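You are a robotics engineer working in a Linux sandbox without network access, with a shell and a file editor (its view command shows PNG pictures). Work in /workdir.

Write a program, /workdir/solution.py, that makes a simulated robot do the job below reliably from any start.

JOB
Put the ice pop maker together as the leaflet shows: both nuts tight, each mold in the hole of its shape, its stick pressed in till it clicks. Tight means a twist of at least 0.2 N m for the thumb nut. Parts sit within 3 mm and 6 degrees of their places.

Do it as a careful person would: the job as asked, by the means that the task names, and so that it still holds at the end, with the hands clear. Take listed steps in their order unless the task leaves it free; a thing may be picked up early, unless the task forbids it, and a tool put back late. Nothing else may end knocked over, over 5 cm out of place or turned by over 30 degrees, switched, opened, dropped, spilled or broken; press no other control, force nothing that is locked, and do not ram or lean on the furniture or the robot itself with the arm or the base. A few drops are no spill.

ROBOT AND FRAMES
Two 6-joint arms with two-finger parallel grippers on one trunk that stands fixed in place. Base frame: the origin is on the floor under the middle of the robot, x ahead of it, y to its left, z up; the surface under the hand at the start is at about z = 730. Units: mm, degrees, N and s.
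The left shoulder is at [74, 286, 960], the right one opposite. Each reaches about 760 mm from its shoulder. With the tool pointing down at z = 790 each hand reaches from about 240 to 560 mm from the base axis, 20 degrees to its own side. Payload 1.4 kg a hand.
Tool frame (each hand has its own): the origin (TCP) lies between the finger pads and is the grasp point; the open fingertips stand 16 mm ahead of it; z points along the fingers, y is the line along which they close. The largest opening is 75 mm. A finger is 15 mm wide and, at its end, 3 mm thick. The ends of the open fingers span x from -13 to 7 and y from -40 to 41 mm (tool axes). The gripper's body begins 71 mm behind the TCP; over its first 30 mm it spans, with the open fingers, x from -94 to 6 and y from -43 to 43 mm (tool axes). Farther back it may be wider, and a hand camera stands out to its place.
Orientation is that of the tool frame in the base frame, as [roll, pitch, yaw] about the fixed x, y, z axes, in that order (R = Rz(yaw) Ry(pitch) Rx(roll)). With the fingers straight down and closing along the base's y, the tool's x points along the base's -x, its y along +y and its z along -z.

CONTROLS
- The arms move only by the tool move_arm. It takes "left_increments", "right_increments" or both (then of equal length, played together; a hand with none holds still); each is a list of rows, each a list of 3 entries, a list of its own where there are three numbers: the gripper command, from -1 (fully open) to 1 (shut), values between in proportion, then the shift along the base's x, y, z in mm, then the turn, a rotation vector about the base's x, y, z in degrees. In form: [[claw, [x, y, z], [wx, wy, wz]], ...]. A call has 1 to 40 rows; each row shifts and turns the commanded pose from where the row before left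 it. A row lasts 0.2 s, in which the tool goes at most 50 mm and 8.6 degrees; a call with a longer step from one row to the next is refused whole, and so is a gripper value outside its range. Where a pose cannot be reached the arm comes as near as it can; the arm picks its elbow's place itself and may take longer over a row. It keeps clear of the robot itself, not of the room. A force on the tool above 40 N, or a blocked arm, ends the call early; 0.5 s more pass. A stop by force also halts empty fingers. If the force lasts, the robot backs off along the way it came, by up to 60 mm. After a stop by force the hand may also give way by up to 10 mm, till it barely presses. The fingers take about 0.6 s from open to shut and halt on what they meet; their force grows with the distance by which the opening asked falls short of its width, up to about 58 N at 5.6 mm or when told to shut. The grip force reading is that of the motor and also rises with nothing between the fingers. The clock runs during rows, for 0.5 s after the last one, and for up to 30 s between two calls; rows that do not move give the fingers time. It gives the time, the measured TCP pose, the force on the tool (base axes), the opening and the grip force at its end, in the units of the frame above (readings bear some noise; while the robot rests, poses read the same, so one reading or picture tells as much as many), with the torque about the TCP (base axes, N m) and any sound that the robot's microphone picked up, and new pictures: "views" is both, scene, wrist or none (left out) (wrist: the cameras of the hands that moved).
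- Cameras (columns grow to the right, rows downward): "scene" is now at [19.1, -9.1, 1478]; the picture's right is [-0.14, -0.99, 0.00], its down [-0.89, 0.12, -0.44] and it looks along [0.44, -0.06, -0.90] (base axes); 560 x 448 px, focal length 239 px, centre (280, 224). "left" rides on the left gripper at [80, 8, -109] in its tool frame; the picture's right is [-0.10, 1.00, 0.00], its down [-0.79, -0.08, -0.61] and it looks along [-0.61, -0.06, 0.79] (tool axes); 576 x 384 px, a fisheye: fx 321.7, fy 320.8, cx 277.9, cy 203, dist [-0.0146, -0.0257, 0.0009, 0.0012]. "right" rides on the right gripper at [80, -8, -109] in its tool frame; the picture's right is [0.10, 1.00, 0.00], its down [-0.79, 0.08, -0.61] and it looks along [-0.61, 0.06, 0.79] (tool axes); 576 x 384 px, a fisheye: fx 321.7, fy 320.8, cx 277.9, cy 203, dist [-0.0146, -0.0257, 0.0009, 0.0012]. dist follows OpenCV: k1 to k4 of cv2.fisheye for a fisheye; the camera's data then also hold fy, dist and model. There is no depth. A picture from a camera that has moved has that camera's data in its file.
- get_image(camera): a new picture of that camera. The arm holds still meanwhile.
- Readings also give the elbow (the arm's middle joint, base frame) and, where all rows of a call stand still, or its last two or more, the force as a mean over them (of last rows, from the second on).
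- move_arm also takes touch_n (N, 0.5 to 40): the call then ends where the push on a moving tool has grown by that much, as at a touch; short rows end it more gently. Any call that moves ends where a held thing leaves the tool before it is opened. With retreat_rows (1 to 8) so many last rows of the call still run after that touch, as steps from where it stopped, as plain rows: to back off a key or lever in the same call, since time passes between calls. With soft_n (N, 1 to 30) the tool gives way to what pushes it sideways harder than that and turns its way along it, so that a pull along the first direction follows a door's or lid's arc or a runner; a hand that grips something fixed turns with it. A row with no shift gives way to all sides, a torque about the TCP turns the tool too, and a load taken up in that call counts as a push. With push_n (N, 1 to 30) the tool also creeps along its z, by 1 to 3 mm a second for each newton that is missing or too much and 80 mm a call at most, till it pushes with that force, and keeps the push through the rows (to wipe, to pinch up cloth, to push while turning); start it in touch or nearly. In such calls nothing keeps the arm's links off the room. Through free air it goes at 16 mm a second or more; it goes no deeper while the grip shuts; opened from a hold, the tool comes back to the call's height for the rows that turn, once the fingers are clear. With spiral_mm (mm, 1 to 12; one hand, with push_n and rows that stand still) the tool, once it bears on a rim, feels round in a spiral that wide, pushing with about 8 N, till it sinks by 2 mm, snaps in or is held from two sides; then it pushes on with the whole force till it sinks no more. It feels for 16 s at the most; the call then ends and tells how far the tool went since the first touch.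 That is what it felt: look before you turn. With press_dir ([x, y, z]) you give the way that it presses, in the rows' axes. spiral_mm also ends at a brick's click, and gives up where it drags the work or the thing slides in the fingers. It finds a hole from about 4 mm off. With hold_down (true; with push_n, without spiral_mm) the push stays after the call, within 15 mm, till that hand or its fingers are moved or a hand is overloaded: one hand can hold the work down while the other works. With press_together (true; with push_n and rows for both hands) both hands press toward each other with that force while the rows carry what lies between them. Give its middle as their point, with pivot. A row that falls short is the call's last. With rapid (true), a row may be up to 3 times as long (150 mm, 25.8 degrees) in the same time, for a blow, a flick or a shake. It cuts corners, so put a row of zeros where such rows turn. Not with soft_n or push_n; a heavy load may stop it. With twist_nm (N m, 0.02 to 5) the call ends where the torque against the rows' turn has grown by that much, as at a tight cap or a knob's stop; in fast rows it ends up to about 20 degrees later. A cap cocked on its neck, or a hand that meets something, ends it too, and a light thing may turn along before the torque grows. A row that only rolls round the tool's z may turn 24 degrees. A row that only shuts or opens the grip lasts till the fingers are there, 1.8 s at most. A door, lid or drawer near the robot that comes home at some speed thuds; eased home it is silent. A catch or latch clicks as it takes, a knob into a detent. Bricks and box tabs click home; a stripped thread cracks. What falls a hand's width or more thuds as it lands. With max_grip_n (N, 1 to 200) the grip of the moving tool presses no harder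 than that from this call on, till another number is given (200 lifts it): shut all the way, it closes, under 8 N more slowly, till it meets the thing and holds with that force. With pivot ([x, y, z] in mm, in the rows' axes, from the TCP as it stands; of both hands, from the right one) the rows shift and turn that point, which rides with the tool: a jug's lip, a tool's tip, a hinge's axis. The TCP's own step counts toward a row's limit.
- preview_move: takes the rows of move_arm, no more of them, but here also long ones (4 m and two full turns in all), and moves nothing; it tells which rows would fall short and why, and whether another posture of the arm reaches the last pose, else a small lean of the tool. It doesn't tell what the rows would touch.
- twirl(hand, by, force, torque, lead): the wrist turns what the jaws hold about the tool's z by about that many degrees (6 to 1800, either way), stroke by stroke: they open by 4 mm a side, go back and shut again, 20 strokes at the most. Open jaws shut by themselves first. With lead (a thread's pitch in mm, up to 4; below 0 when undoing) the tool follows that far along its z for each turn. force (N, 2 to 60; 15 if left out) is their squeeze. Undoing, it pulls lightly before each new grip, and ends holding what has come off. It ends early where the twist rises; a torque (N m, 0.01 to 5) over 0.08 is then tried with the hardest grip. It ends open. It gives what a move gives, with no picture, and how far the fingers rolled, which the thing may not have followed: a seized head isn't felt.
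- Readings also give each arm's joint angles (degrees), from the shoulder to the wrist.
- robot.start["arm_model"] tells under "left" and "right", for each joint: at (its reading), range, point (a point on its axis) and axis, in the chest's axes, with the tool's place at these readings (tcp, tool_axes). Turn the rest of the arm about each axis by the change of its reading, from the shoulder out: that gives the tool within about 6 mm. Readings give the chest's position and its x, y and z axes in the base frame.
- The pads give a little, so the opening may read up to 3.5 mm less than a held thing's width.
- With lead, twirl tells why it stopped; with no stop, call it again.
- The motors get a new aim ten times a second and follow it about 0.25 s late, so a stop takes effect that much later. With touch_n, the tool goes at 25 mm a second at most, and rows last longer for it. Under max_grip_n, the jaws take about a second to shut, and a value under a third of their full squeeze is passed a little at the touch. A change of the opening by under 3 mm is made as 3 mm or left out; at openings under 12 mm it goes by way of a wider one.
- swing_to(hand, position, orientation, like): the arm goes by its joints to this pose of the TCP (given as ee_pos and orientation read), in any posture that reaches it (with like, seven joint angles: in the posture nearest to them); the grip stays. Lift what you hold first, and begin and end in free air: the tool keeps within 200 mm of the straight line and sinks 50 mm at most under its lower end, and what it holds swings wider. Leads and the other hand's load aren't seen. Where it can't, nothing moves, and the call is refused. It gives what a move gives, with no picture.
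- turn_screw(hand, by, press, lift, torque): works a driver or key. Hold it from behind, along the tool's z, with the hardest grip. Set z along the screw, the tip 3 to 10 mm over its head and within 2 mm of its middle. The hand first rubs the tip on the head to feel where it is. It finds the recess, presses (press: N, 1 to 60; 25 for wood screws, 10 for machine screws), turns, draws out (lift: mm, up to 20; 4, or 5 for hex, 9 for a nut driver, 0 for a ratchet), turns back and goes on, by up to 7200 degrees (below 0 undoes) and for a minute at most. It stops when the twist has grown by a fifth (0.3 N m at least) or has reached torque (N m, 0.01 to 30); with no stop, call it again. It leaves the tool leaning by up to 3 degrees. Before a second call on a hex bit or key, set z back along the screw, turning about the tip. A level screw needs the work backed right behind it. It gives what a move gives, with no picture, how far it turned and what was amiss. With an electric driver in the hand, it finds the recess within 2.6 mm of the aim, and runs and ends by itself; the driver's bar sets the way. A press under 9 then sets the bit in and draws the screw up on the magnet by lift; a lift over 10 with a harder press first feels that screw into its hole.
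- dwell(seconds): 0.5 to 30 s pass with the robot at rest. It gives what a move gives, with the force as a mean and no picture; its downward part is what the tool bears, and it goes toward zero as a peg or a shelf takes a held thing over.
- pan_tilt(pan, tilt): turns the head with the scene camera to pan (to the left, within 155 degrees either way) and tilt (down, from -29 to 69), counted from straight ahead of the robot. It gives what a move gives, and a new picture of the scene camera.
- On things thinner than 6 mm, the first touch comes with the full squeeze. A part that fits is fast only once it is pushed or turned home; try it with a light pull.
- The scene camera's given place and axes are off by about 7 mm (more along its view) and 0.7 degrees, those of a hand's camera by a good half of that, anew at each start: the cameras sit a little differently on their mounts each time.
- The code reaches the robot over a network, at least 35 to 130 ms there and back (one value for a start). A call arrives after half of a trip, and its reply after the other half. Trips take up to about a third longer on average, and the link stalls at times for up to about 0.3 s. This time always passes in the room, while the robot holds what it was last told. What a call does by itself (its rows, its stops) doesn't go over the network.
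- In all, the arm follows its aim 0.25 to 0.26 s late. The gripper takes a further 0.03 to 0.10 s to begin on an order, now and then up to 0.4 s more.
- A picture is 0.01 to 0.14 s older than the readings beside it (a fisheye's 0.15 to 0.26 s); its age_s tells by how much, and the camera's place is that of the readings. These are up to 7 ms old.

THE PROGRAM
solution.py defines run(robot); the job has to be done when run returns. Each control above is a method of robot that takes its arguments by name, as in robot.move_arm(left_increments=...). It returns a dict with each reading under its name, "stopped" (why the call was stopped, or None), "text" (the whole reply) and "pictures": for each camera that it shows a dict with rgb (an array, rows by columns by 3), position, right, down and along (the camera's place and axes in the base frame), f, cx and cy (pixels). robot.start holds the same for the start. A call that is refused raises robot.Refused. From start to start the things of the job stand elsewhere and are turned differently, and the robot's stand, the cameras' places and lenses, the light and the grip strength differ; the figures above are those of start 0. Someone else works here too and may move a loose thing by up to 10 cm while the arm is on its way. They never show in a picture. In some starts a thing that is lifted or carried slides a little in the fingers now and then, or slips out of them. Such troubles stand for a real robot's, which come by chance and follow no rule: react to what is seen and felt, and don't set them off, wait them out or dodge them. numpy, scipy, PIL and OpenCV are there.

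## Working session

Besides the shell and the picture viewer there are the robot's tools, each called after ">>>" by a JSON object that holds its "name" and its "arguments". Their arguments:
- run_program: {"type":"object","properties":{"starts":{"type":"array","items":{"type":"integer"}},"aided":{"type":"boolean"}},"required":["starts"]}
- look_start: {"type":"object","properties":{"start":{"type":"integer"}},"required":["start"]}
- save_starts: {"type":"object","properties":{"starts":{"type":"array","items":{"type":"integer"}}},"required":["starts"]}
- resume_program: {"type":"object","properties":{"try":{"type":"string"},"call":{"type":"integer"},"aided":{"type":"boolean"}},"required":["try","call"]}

Start 0 reads:
time: 0.0
left_ee_pos: [267.5, 51.8, 957.6]
left_orientation: [-179.5, -0.1, 179.8]
left_wrist_force: [0.6, 0.5, -0.8]
left_torque: [0.02, 0.0, 0.01]
left_gripper_width: 75.0
left_grip_force: 0.0
left_joint angles: [44.4, 17.8, 0.0, 89.1, 72.9, 89.6, 44.3]
left_elbow: [132.0, 229.8, 1211.0]
right_ee_pos: [289.3, -569.4, 954.6]
right_orientation: [-179.2, -0.2, 179.9]
right_wrist_force: [0.0, 0.2, 0.3]
right_torque: [0.03, -0.02, -0.01]
right_gripper_width: 75.0
right_grip_force: 0.0
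right_joint angles: [-44.3, 24.6, 0.0, 80.3, 74.7, 90.7, -44.2]
right_elbow: [152.8, -390.8, 1199.9]
chest position: [0.1, -0.1, 960.0]
chest axes: [[1.0, -0.0002, 0.0], [0.0002, 1.0, 0.0], [0.0, 0.0, 1.0]]
head pan, tilt: [-8.0, 63.8]
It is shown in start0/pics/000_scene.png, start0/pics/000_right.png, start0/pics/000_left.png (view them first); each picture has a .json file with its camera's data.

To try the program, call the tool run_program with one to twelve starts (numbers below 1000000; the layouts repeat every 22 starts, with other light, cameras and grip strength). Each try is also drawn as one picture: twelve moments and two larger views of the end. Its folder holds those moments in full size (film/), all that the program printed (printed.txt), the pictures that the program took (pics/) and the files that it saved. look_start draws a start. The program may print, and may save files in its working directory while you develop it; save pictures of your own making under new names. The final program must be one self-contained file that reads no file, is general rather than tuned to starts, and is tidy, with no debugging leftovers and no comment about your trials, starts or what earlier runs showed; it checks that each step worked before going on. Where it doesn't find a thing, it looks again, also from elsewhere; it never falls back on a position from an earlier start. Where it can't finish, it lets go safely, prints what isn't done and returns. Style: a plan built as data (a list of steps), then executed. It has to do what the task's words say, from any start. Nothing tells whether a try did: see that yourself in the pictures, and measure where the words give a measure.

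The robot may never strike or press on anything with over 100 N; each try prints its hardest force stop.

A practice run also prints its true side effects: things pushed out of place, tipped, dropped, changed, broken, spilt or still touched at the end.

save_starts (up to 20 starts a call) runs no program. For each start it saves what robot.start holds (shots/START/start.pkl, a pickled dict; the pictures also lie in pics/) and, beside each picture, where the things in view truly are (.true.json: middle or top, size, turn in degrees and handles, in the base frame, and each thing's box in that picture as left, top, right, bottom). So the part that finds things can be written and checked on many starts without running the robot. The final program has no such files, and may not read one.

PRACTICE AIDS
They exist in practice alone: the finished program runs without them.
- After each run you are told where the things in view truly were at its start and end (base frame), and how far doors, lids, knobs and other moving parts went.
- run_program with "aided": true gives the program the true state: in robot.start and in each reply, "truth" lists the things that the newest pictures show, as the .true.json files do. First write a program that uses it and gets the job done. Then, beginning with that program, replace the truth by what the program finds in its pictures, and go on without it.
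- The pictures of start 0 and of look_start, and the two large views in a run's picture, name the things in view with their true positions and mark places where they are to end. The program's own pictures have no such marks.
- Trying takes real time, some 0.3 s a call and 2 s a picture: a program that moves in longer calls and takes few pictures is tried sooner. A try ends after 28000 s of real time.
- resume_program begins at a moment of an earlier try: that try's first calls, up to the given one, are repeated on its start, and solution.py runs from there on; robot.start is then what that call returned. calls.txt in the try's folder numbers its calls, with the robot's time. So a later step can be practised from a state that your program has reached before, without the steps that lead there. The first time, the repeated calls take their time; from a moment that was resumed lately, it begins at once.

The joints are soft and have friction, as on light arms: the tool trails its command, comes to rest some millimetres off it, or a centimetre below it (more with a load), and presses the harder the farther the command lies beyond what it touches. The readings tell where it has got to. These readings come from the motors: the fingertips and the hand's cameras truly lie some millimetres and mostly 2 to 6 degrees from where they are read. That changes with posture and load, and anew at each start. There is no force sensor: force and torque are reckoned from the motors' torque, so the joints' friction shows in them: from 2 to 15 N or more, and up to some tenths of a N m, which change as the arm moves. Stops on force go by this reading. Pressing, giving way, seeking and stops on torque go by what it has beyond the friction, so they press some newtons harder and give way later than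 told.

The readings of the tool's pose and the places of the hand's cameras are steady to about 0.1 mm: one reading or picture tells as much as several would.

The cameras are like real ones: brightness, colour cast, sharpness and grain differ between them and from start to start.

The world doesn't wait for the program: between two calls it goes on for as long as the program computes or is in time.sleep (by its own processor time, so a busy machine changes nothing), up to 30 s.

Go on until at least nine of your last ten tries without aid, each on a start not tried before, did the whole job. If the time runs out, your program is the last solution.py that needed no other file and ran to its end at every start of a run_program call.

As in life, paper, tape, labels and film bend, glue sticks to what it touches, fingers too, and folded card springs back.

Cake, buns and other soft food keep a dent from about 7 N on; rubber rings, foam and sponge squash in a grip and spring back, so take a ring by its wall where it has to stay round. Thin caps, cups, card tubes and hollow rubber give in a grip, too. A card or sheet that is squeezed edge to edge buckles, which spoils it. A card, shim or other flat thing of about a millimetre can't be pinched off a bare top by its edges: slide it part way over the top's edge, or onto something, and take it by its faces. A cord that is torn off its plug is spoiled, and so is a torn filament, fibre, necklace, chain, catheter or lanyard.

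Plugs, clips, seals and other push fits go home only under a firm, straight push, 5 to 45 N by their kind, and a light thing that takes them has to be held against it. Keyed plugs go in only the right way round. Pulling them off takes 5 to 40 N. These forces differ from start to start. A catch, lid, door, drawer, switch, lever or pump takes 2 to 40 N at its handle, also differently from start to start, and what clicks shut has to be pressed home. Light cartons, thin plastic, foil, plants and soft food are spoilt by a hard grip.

```bash
cd /workdir; ls -laR . | head -50; cat start0/pics/*.json; nproc; free -g; python3 -V; pip list 2>/dev/null | head -80
```

```text
.:
total 16
drwxr-xr-x  4 agent agent 4096 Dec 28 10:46 .
drwxr-xr-x 22 root  root  4096 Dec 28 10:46 ..
drwxr-xr-x  2 agent agent 4096 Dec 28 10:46 pics
drwxr-xr-x  3 agent agent 4096 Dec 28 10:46 start0

./pics:
total 8
drwxr-xr-x 2 agent agent 4096 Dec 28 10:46 .
drwxr-xr-x 4 agent agent 4096 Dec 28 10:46 ..

./start0:
total 12
drwxr-xr-x 3 agent agent 4096 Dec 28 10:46 .
drwxr-xr-x 4 agent agent 4096 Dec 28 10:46 ..
drwxr-xr-x 2 agent agent 4096 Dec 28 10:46 pics

./start0/pics:
total 1092
drwxr-xr-x 2 agent agent   4096 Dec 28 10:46 .
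drwxr-xr-x 3 agent agent   4096 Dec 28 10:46 ..
-rw-r--r-- 1 agent agent    273 Jan  1  1970 000_left.json
-rw-r--r-- 1 agent agent 333697 Jan  1  1970 000_left.png
-rw-r--r-- 1 agent agent    274 Jan  1  1970 000_right.json
-rw-r--r-- 1 agent agent 348989 Jan  1  1970 000_right.png
-rw-r--r-- 1 agent agent    194 Jan  1  1970 000_scene.json
-rw-r--r-- 1 agent agent 406312 Jan  1  1970 000_scene.png
{"position": [187.5, 61.6, 1066.4], "right": [0.101, 0.9948, -0.0086], "down": [0.7871, -0.0747, 0.6122], "along": [0.6084, -0.0686, -0.7907], "f": 321.7, "cx": 277.9, "cy": 203.0, "fy": 320.8, "dist": [-0.0146, -0.0257, 0.0009, 0.0012], "model": "fisheye", "age_s": 0.178}{"position": [210.0, -576.8, 1064.5], "right": [-0.0956, 0.9953, -0.0129], "down": [0.7888, 0.0837, 0.6089], "along": [0.6072, 0.048, -0.7932], "f": 321.7, "cx": 277.9, "cy": 203.0, "fy": 320.8, "dist": [-0.0146, -0.0257, 0.0009, 0.0012], "model": "fisheye", "age_s": 0.233}{"position": [19.1, -9.1, 1478.0], "right": [-0.139, -0.9903, 0.0], "down": [-0.8884, 0.1246, -0.4419], "along": [0.4376, -0.0614, -0.8971], "f": 238.9, "cx": 280.0, "cy": 224.0, "age_s": 0.079}2
               total        used        free      shared  buff/cache   available
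Mem:               3           0           3           0           0           3
Swap:              0           0           0
Python 3.13.15
```

View /workdir/start0/pics/000_scene.png

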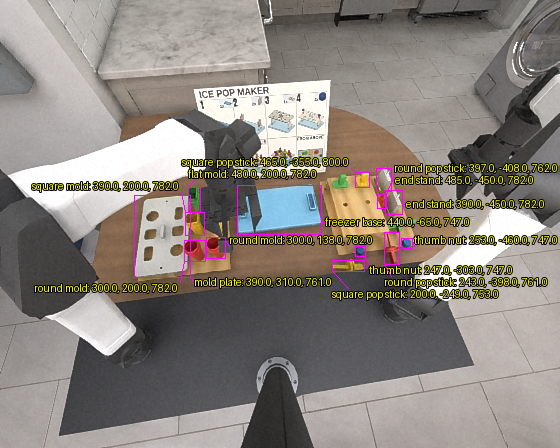

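View /workdir/start0/pics/000_right.png

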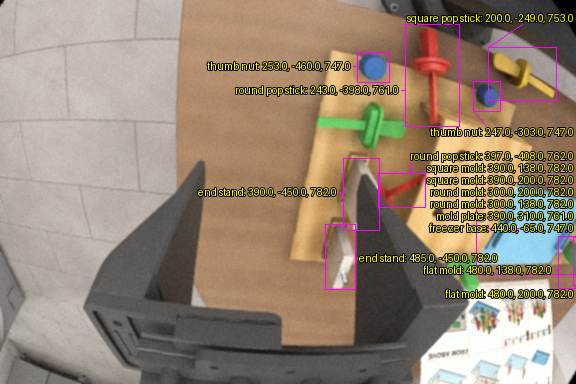

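View /workdir/start0/pics/000_left.png

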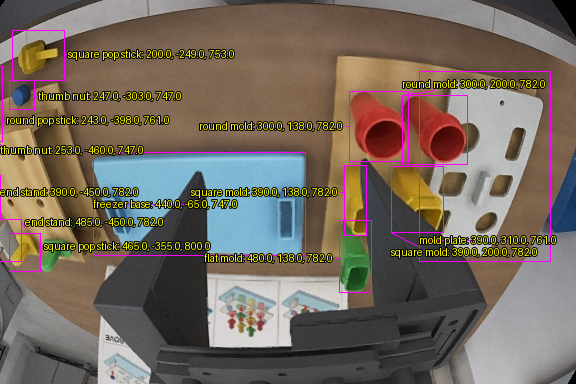

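>>> {"name": "save_starts", "arguments": {"starts": [0,1,2,3,4,5,6,7,8,9,10,11,12,13,14,15,16,17,18,19]}}

```text
shots/0: start.pkl, pics/000_scene.true.json, pics/000_right.true.json, pics/000_left.true.json
shots/1: start.pkl, pics/000_scene.true.json, pics/000_right.true.json, pics/000_left.true.json
shots/2: start.pkl, pics/000_scene.true.json, pics/000_right.true.json, pics/000_left.true.json
shots/3: start.pkl, pics/000_scene.true.json, pics/000_right.true.json, pics/000_left.true.json
shots/4: start.pkl, pics/000_scene.true.json, pics/000_right.true.json, pics/000_left.true.json
shots/5: start.pkl, pics/000_scene.true.json, pics/000_right.true.json, pics/000_left.true.json
shots/6: start.pkl, pics/000_scene.true.json, pics/000_right.true.json, pics/000_left.true.json
shots/7: start.pkl, pics/000_scene.true.json, pics/000_right.true.json, pics/000_left.true.json
shots/8: start.pkl, pics/000_scene.true.json, pics/000_right.true.json, pics/000_left.true.json
shots/9: start.pkl, pics/000_scene.true.json, pics/000_right.true.json, pics/000_left.true.json
shots/10: start.pkl, pics/000_scene.true.json, pics/000_right.true.json, pics/000_left.true.json
shots/11: start.pkl, pics/000_scene.true.json, pics/000_right.true.json, pics/000_left.true.json
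shots/12: start.pkl, pics/000_scene.true.json, pics/000_right.true.json, pics/000_left.true.json
shots/13: start.pkl, pics/000_scene.true.json, pics/000_right.true.json, pics/000_left.true.json
shots/14: start.pkl, pics/000_scene.true.json, pics/000_right.true.json, pics/000_left.true.json
shots/15: start.pkl, pics/000_scene.true.json, pics/000_right.true.json, pics/000_left.true.json
shots/16: start.pkl, pics/000_scene.true.json, pics/000_right.true.json, pics/000_left.true.json
shots/17: start.pkl, pics/000_scene.true.json, pics/000_right.true.json, pics/000_left.true.json
shots/18: start.pkl, pics/000_scene.true.json, pics/000_right.true.json, pics/000_left.true.json
shots/19: start.pkl, pics/000_scene.true.json, pics/000_right.true.json, pics/000_left.true.json
```

>>> {"name": "look_start", "arguments": {"start": 1}}

```text
time: 0.0
left_ee_pos: [309.9, 127.2, 996.0]
left_orientation: [179.8, 0.2, -180.0]
left_wrist_force: [-0.2, 0.3, -0.3]
left_torque: [-0.01, -0.02, -0.02]
left_gripper_width: 74.9
left_grip_force: 0.2
left_joint angles: [30.5, 15.2, 0.0, 83.6, 81.1, 90.2, 30.5]
left_elbow: [137.0, 255.1, 1215.1]
right_ee_pos: [328.3, -218.9, 956.9]
right_orientation: [179.7, 0.2, 180.0]
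right_wrist_force: [-0.4, -0.5, 0.3]
right_torque: [0.0, -0.01, -0.02]
right_gripper_width: 74.9
right_grip_force: 0.1
right_joint angles: [14.4, 11.0, 0.0, 97.7, 71.1, 89.8, 14.4]
right_elbow: [127.9, -281.9, 1219.0]
chest position: [0.0, -0.1, 959.9]
chest axes: [[1.0, -0.0002, 0.0], [0.0002, 1.0, 0.0], [0.0, 0.0, 1.0]]
head pan, tilt: [-1.8, 61.7]
pictures: runs/002_start1/pics/000_scene.png, runs/002_start1/pics/000_right.png, runs/002_start1/pics/000_left.png
```

```bash
cd /workdir; ls -R shots/0 runs; for c in scene left right; do echo $c; cat shots/0/pics/000_$c.true.json; echo; done; python3 -c "
import pickle
d=pickle.load(open('shots/0/start.pkl','rb'))
for k,v in d.items():
    if k=='pictures':
        for c,p in v.items(): print(c,{a:(b if a!='rgb' else b.shape) for a,b in p.items()})
    else: print(k,v)
"; python3 -c "
import numpy,scipy,cv2,PIL;print(numpy.__version__,scipy.__version__,cv2.__version__,PIL.__version__)"; which gcc g++ cc; python3 -c "import torch"; python3 -c "import matplotlib"; python3 -c "import sklearn"; python3 -c "import numba"
```

```text
runs:
002_start1

runs/002_start1:
pics

runs/002_start1/pics:
000_left.json
000_left.png
000_right.json
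000_right.png
000_scene.json
000_scene.png

shots/0:
pics
start.pkl

shots/0/pics:
000_left.json
000_left.png
000_left.true.json
000_right.json
000_right.png
000_right.true.json
000_scene.json
000_scene.png
000_scene.true.json
scene
{"time_s": 0.0, "things": [{"name": "freezer base", "centre": [440.0, -65.0, 747.0], "size": [280.0, 160.0, 35.0], "yaw": -90.0, "tilt": 0, "foot_top_z": [730.0, 765.0], "box": [237, 185, 321, 234]}, {"name": "end stand", "centre": [390.0, -450.0, 782.0], "size": [12.0, 56.0, 88.0], "yaw": -90.0, "tilt": 0, "foot_top_z": [738.0, 826.0], "box": [385, 190, 402, 214]}, {"name": "end stand", "centre": [485.0, -450.0, 782.0], "size": [12.0, 56.0, 88.0], "yaw": -90.0, "tilt": 0, "foot_top_z": [738.0, 826.0], "box": [376, 168, 391, 191]}, {"name": "mold plate", "centre": [390.0, 310.0, 761.0], "size": [272.0, 154.0, 23.0], "yaw": 0.0, "tilt": 0, "foot_top_z": [750.0, 773.0], "box": [134, 195, 190, 277]}, {"name": "round mold", "centre": [300.0, 200.0, 782.0], "size": [46.0, 46.0, 89.0], "yaw": 0.0, "tilt": 0, "foot_top_z": [738.0, 827.0], "box": [184, 240, 205, 261]}, {"name": "round mold", "centre": [300.0, 138.0, 782.0], "size": [46.0, 46.0, 89.0], "yaw": 0.0, "tilt": 0, "foot_top_z": [738.0, 827.0], "box": [206, 237, 225, 258]}, {"name": "square mold", "centre": [390.0, 200.0, 782.0], "size": [44.0, 44.0, 89.0], "yaw": 0.0, "tilt": 0, "foot_top_z": [738.0, 827.0], "box": [185, 212, 204, 235]}, {"name": "square mold", "centre": [390.0, 138.0, 782.0], "size": [44.0, 44.0, 89.0], "yaw": 0.0, "tilt": 0, "foot_top_z": [738.0, 827.0]}, {"name": "flat mold", "centre": [480.0, 200.0, 782.0], "size": [56.0, 34.0, 89.0], "yaw": 0.0, "tilt": 0, "foot_top_z": [738.0, 827.0], "box": [188, 187, 200, 212]}, {"name": "flat mold", "centre": [480.0, 138.0, 782.0],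 "size": [56.0, 34.0, 89.0], "yaw": 0.0, "tilt": 0, "foot_top_z": [738.0, 827.0]}, {"name": "thumb nut", "centre": [253.0, -460.0, 747.0], "size": [27.0, 27.0, 19.0], "yaw": -173.0, "tilt": 0, "foot_top_z": [738.0, 757.0], "box": [401, 238, 412, 248]}, {"name": "thumb nut", "centre": [247.0, -303.0, 747.0], "size": [27.0, 27.0, 19.0], "yaw": -158.0, "tilt": 0, "foot_top_z": [738.0, 757.0], "box": [355, 246, 365, 256]}, {"name": "round pop stick", "centre": [397.0, -408.0, 762.0], "size": [42.0, 42.0, 108.0], "yaw": -39.0, "tilt": 107, "foot_top_z": [726.0, 797.0], "box": [377, 194, 386, 208]}, {"name": "round pop stick", "centre": [243.0, -398.0, 761.0], "size": [42.0, 42.0, 108.0], "yaw": -180.0, "tilt": 116, "foot_top_z": [717.0, 804.0], "box": [384, 232, 399, 264]}, {"name": "square pop stick", "centre": [465.0, -355.0, 800.0], "size": [40.0, 40.0, 108.0], "yaw": -90.0, "tilt": 0, "foot_top_z": [746.0, 854.0], "box": [355, 172, 369, 187]}, {"name": "square pop stick", "centre": [200.0, -249.0, 753.0], "size": [40.0, 40.0, 108.0], "yaw": 176.0, "tilt": 108, "foot_top_z": [717.0, 789.0], "box": [332, 260, 364, 271]}]}
left
{"time_s": 0.0, "things": [{"name": "freezer base", "centre": [440.0, -65.0, 747.0], "size": [280.0, 160.0, 35.0], "yaw": -90.0, "tilt": 0, "foot_top_z": [730.0, 765.0], "box": [93, 152, 305, 255]}, {"name": "end stand", "centre": [390.0, -450.0, 782.0], "size": [12.0, 56.0, 88.0], "yaw": -90.0, "tilt": 0, "foot_top_z": [738.0, 826.0], "box": [-28, 175, 0, 219]}, {"name": "end stand", "centre": [485.0, -450.0, 782.0], "size": [12.0, 56.0, 88.0], "yaw": -90.0, "tilt": 0, "foot_top_z": [738.0, 826.0], "box": [-7, 219, 21, 261]}, {"name": "mold plate", "centre": [390.0, 310.0, 761.0], "size": [272.0, 154.0, 23.0], "yaw": 0.0, "tilt": 0, "foot_top_z": [750.0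, 773.0], "box": [419, 71, 550, 261]}, {"name": "round mold", "centre": [300.0, 200.0, 782.0], "size": [46.0, 46.0, 89.0], "yaw": 0.0, "tilt": 0, "foot_top_z": [738.0, 827.0], "box": [402, 95, 467, 164]}, {"name": "round mold", "centre": [300.0, 138.0, 782.0], "size": [46.0, 46.0, 89.0], "yaw": 0.0, "tilt": 0, "foot_top_z": [738.0, 827.0], "box": [349, 91, 408, 161]}, {"name": "square mold", "centre": [390.0, 200.0, 782.0], "size": [44.0, 44.0, 89.0], "yaw": 0.0, "tilt": 0, "foot_top_z": [738.0, 827.0], "box": [391, 166, 443, 232]}, {"name": "square mold", "centre": [390.0, 138.0, 782.0], "size": [44.0, 44.0, 89.0], "yaw": 0.0, "tilt": 0, "foot_top_z": [738.0, 827.0], "box": [344, 165, 366, 235]}, {"name": "flat mold", "centre": [480.0, 200.0, 782.0], "size": [56.0, 34.0, 89.0], "yaw": 0.0, "tilt": 0, "foot_top_z": [738.0, 827.0]}, {"name": "flat mold", "centre": [480.0, 138.0, 782.0], "size": [56.0, 34.0, 89.0], "yaw": 0.0, "tilt": 0, "foot_top_z": [738.0, 827.0], "box": [339, 220, 371, 292]}, {"name": "thumb nut", "centre": [253.0, -460.0, 747.0], "size": [27.0, 27.0, 19.0], "yaw": -173.0, "tilt": 0, "foot_top_z": [738.0, 757.0], "box": [-36, 104, -19, 129]}, {"name": "thumb nut", "centre": [247.0, -303.0, 747.0], "size": [27.0, 27.0, 19.0], "yaw": -158.0, "tilt": 0, "foot_top_z": [738.0, 757.0], "box": [9, 80, 34, 109]}, {"name": "round pop stick", "centre": [397.0, -408.0, 762.0], "size": [42.0, 42.0, 108.0], "yaw": -39.0, "tilt": 107, "foot_top_z": [726.0, 797.0]}, {"name": "round pop stick", "centre": [243.0, -398.0, 761.0], "size": [42.0, 42.0, 108.0], "yaw": -180.0, "tilt": 116, "foot_top_z": [717.0, 804.0], "box": [-35, 66, 2, 141]}, {"name": "square pop stick", "centre": [465.0, -355.0, 800.0], "size": [40.0, 40.0, 108.0], "yaw": -90.0, "tilt": 0, "foot_top_z":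 [746.0, 854.0], "box": [9, 233, 40, 271]}, {"name": "square pop stick", "centre": [200.0, -249.0, 753.0], "size": [40.0, 40.0, 108.0], "yaw": 176.0, "tilt": 108, "foot_top_z": [717.0, 789.0], "box": [12, 30, 64, 80]}]}
right
{"time_s": 0.0, "things": [{"name": "freezer base", "centre": [440.0, -65.0, 747.0], "size": [280.0, 160.0, 35.0], "yaw": -90.0, "tilt": 0, "foot_top_z": [730.0, 765.0], "box": [476, 182, 582, 274]}, {"name": "end stand", "centre": [390.0, -450.0, 782.0], "size": [12.0, 56.0, 88.0], "yaw": -90.0, "tilt": 0, "foot_top_z": [738.0, 826.0], "box": [343, 158, 379, 230]}, {"name": "end stand", "centre": [485.0, -450.0, 782.0], "size": [12.0, 56.0, 88.0], "yaw": -90.0, "tilt": 0, "foot_top_z": [738.0, 826.0], "box": [325, 224, 355, 289]}, {"name": "mold plate", "centre": [390.0, 310.0, 761.0], "size": [272.0, 154.0, 23.0], "yaw": 0.0, "tilt": 0, "foot_top_z": [750.0, 773.0], "box": [586, 168, 622, 262]}, {"name": "round mold", "centre": [300.0, 200.0, 782.0], "size": [46.0, 46.0, 89.0], "yaw": 0.0, "tilt": 0, "foot_top_z": [738.0, 827.0], "box": [610, 178, 622, 212]}, {"name": "round mold", "centre": [300.0, 138.0, 782.0], "size": [46.0, 46.0, 89.0], "yaw": 0.0, "tilt": 0, "foot_top_z": [738.0, 827.0], "box": [597, 173, 622, 213]}, {"name": "square mold", "centre": [390.0, 200.0, 782.0], "size": [44.0, 44.0, 89.0], "yaw": 0.0, "tilt": 0, "foot_top_z": [738.0, 827.0], "box": [592, 210, 619, 251]}, {"name": "square mold", "centre": [390.0, 138.0, 782.0], "size": [44.0, 44.0, 89.0], "yaw": 0.0, "tilt": 0, "foot_top_z": [738.0, 827.0], "box": [579, 208, 612, 252]}, {"name": "flat mold", "centre": [480.0, 200.0, 782.0], "size": [56.0, 34.0, 89.0], "yaw": 0.0, "tilt": 0, "foot_top_z": [738.0, 827.0], "box": [573, 237, 603, 285]}, {"name": "flat mold", "centre":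 [480.0, 138.0, 782.0], "size": [56.0, 34.0, 89.0], "yaw": 0.0, "tilt": 0, "foot_top_z": [738.0, 827.0], "box": [558, 236, 595, 288]}, {"name": "thumb nut", "centre": [253.0, -460.0, 747.0], "size": [27.0, 27.0, 19.0], "yaw": -173.0, "tilt": 0, "foot_top_z": [738.0, 757.0], "box": [357, 52, 389, 82]}, {"name": "thumb nut", "centre": [247.0, -303.0, 747.0], "size": [27.0, 27.0, 19.0], "yaw": -158.0, "tilt": 0, "foot_top_z": [738.0, 757.0], "box": [473, 81, 500, 111]}, {"name": "round pop stick", "centre": [397.0, -408.0, 762.0], "size": [42.0, 42.0, 108.0], "yaw": -39.0, "tilt": 107, "foot_top_z": [726.0, 797.0], "box": [378, 173, 425, 207]}, {"name": "round pop stick", "centre": [243.0, -398.0, 761.0], "size": [42.0, 42.0, 108.0], "yaw": -180.0, "tilt": 116, "foot_top_z": [717.0, 804.0], "box": [405, 24, 459, 126]}, {"name": "square pop stick", "centre": [465.0, -355.0, 800.0], "size": [40.0, 40.0, 108.0], "yaw": -90.0, "tilt": 0, "foot_top_z": [746.0, 854.0]}, {"name": "square pop stick", "centre": [200.0, -249.0, 753.0], "size": [40.0, 40.0, 108.0], "yaw": 176.0, "tilt": 108, "foot_top_z": [717.0, 789.0], "box": [488, 47, 556, 100]}]}
stopped None
text time: 0.0
left_ee_pos: [267.5, 51.8, 957.6]
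left_orientation: [-179.5, -0.1, 179.8]
left_wrist_force: [0.6, 0.5, -0.8]
left_torque: [0.02, 0.0, 0.01]
left_gripper_width: 75.0
left_grip_force: 0.0
left_joint angles: [44.4, 17.8, 0.0, 89.1, 72.9, 89.6, 44.3]
left_elbow: [132.0, 229.8, 1211.0]
right_ee_pos: [289.3, -569.4, 954.6]
right_orientation: [-179.2, -0.2, 179.9]
right_wrist_force: [0.0, 0.2, 0.3]
right_torque: [0.03, -0.02, -0.01]
right_gripper_width: 75.0
right_grip_force: 0.0
right_joint angles: [-44.3, 24.6, 0.0, 80.3, 74.7, 90.7, -44.2]
right_elbow: [152.8, -390.8, 1199.9]
chest position: [0.1, -0.1, 960.0]
chest axes: [[1.0, -0.0002, 0.0], [0.0002, 1.0, 0.0], [0.0, 0.0, 1.0]]
head pan, tilt: [-8.0, 63.8]
time 0.0
left_ee_pos [267.5, 51.8, 957.6]
left_orientation [-179.5, -0.1, 179.8]
left_wrist_force [0.6, 0.5, -0.8]
left_torque [0.02, 0.0, 0.01]
left_gripper_width 75.0
left_grip_force 0.0
left_joint angles [44.4, 17.8, 0.0, 89.1, 72.9, 89.6, 44.3]
left_elbow [132.0, 229.8, 1211.0]
right_ee_pos [289.3, -569.4, 954.6]
right_orientation [-179.2, -0.2, 179.9]
right_wrist_force [0.0, 0.2, 0.3]
right_torque [0.03, -0.02, -0.01]
right_gripper_width 75.0
right_grip_force 0.0
right_joint angles [-44.3, 24.6, 0.0, 80.3, 74.7, 90.7, -44.2]
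right_elbow [152.8, -390.8, 1199.9]
chest position [0.1, -0.1, 960.0]
chest axes [[1.0, -0.0002, 0.0], [0.0002, 1.0, 0.0], [0.0, 0.0, 1.0]]
head pan, tilt [-8.0, 63.8]
scene {'position': array([  19.1,   -9.1, 1478. ]), 'right': array([-0.139 , -0.9903,  0.    ]), 'down': array([-0.8884,  0.1246, -0.4419]), 'along': array([ 0.4376, -0.0614, -0.8971]), 'f': 238.9, 'cx': 280.0, 'cy': 224.0, 'age_s': 0.079, 'rgb': (448, 560, 3)}
right {'position': array([ 210. , -576.8, 1064.5]), 'right': array([-0.0956,  0.9953, -0.0129]), 'down': array([0.7888, 0.0837, 0.6089]), 'along': array([ 0.6072,  0.048 , -0.7932]), 'f': 321.7, 'cx': 277.9, 'cy': 203.0, 'fy': 320.8, 'dist': array([-0.0146, -0.0257,  0.0009,  0.0012]), 'model': 'fisheye', 'age_s': 0.233, 'rgb': (384, 576, 3)}
left {'position': array([ 187.5,   61.6, 1066.4]), 'right': array([ 0.101 ,  0.9948, -0.0086]), 'down': array([ 0.7871, -0.0747,  0.6122]), 'along': array([ 0.6084, -0.0686, -0.7907]), 'f': 321.7, 'cx': 277.9, 'cy': 203.0, 'fy': 320.8, 'dist': array([-0.0146, -0.0257,  0.0009,  0.0012]), 'model': 'fisheye', 'age_s': 0.178, 'rgb': (384, 576, 3)}
arm_model {'left': {'at': [44.42, 17.76, 0.01, 89.1, 72.86, 89.58, 44.26], 'range': [[-148.0, 173.0], [-88.0, 118.0], [0.0, 0.0], [2.0, 175.0], [-88.0, 88.0], [2.0, 178.0], [-118.0, 118.0]], 'point': [[60.0, 300.0, -40.9], [74.3, 286.0, 0.0], [74.3, 286.0, 0.0], [131.8, 229.6, 251.4], [311.7, 53.3, 237.8], [340.1, 25.5, 164.0], [311.9, 52.8, 128.5]], 'axis': [[0.0, 0.0, -1.0], [0.6999, 0.7142, 0.0], [0.0, 0.0, 0.0], [0.6999, 0.7142, 0.0], [0.6999, 0.7142, 0.0], [0.7142, -0.6999, 0.0049], [0.0016, 0.0086, 1.0]], 'slides': [False, False, False, False, False, False, False], 'tcp': [267.7, 51.8, -2.4], 'tool_axes': [[-1.0, 0.0028, 0.0015], [0.0028, 1.0, -0.0086], [-0.0016, -0.0086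, -1.0]]}, 'right': {'at': [-44.26, 24.64, 0.0, 80.29, 74.68, 90.7, -44.19], 'range': [[-148.0, 173.0], [-88.0, 118.0], [0.0, 0.0], [2.0, 175.0], [-88.0, 88.0], [2.0, 178.0], [-118.0, 118.0]], 'point': [[60.0, -300.0, -40.9], [74.3, -313.9, 0.0], [74.3, -313.9, 0.0], [153.1, -390.8, 240.0], [333.7, -566.8, 234.9], [362.4, -594.7, 161.1], [334.0, -567.6, 125.6]], 'axis': [[0.0, 0.0, 1.0], [0.698, 0.7161, 0.0], [0.0, 0.0, 0.0], [0.698, 0.7161, 0.0], [0.698, 0.7161, 0.0], [-0.7161, 0.698, -0.0069], [-0.0035, -0.0135, -0.9999]], 'slides': [False, False, False, False, False, False, False], 'tcp': [289.5, -569.3, -5.3], 'tool_axes': [[-1.0, 0.0014, 0.0035], [0.0014, 0.9999, -0.0136], [-0.0035, -0.0135, -0.9999]]}}
2.3.5 1.16.1 4.12.0 12.3.0which: no gcc in (/usr/local/sbin:/usr/local/bin:/usr/sbin:/usr/bin:/sbin:/bin)
which: no g++ in (/usr/local/sbin:/usr/local/bin:/usr/sbin:/usr/bin:/sbin:/bin)
which: no cc in (/usr/local/sbin:/usr/local/bin:/usr/sbin:/usr/bin:/sbin:/bin)
Traceback (most recent call last):
  File "<string>", line 1, in <module>
    import torch
ModuleNotFoundError: No module named 'torch'
Traceback (most recent call last):
  File "<string>", line 1, in <module>
    import matplotlib
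ModuleNotFoundError: No module named 'matplotlib'
Traceback (most recent call last):
  File "<string>", line 1, in <module>
    import sklearn
ModuleNotFoundError: No module named 'sklearn'
Traceback (most recent call last):
  File "<string>", line 1, in <module>
    import numba
ModuleNotFoundError: No module named 'numba'
```

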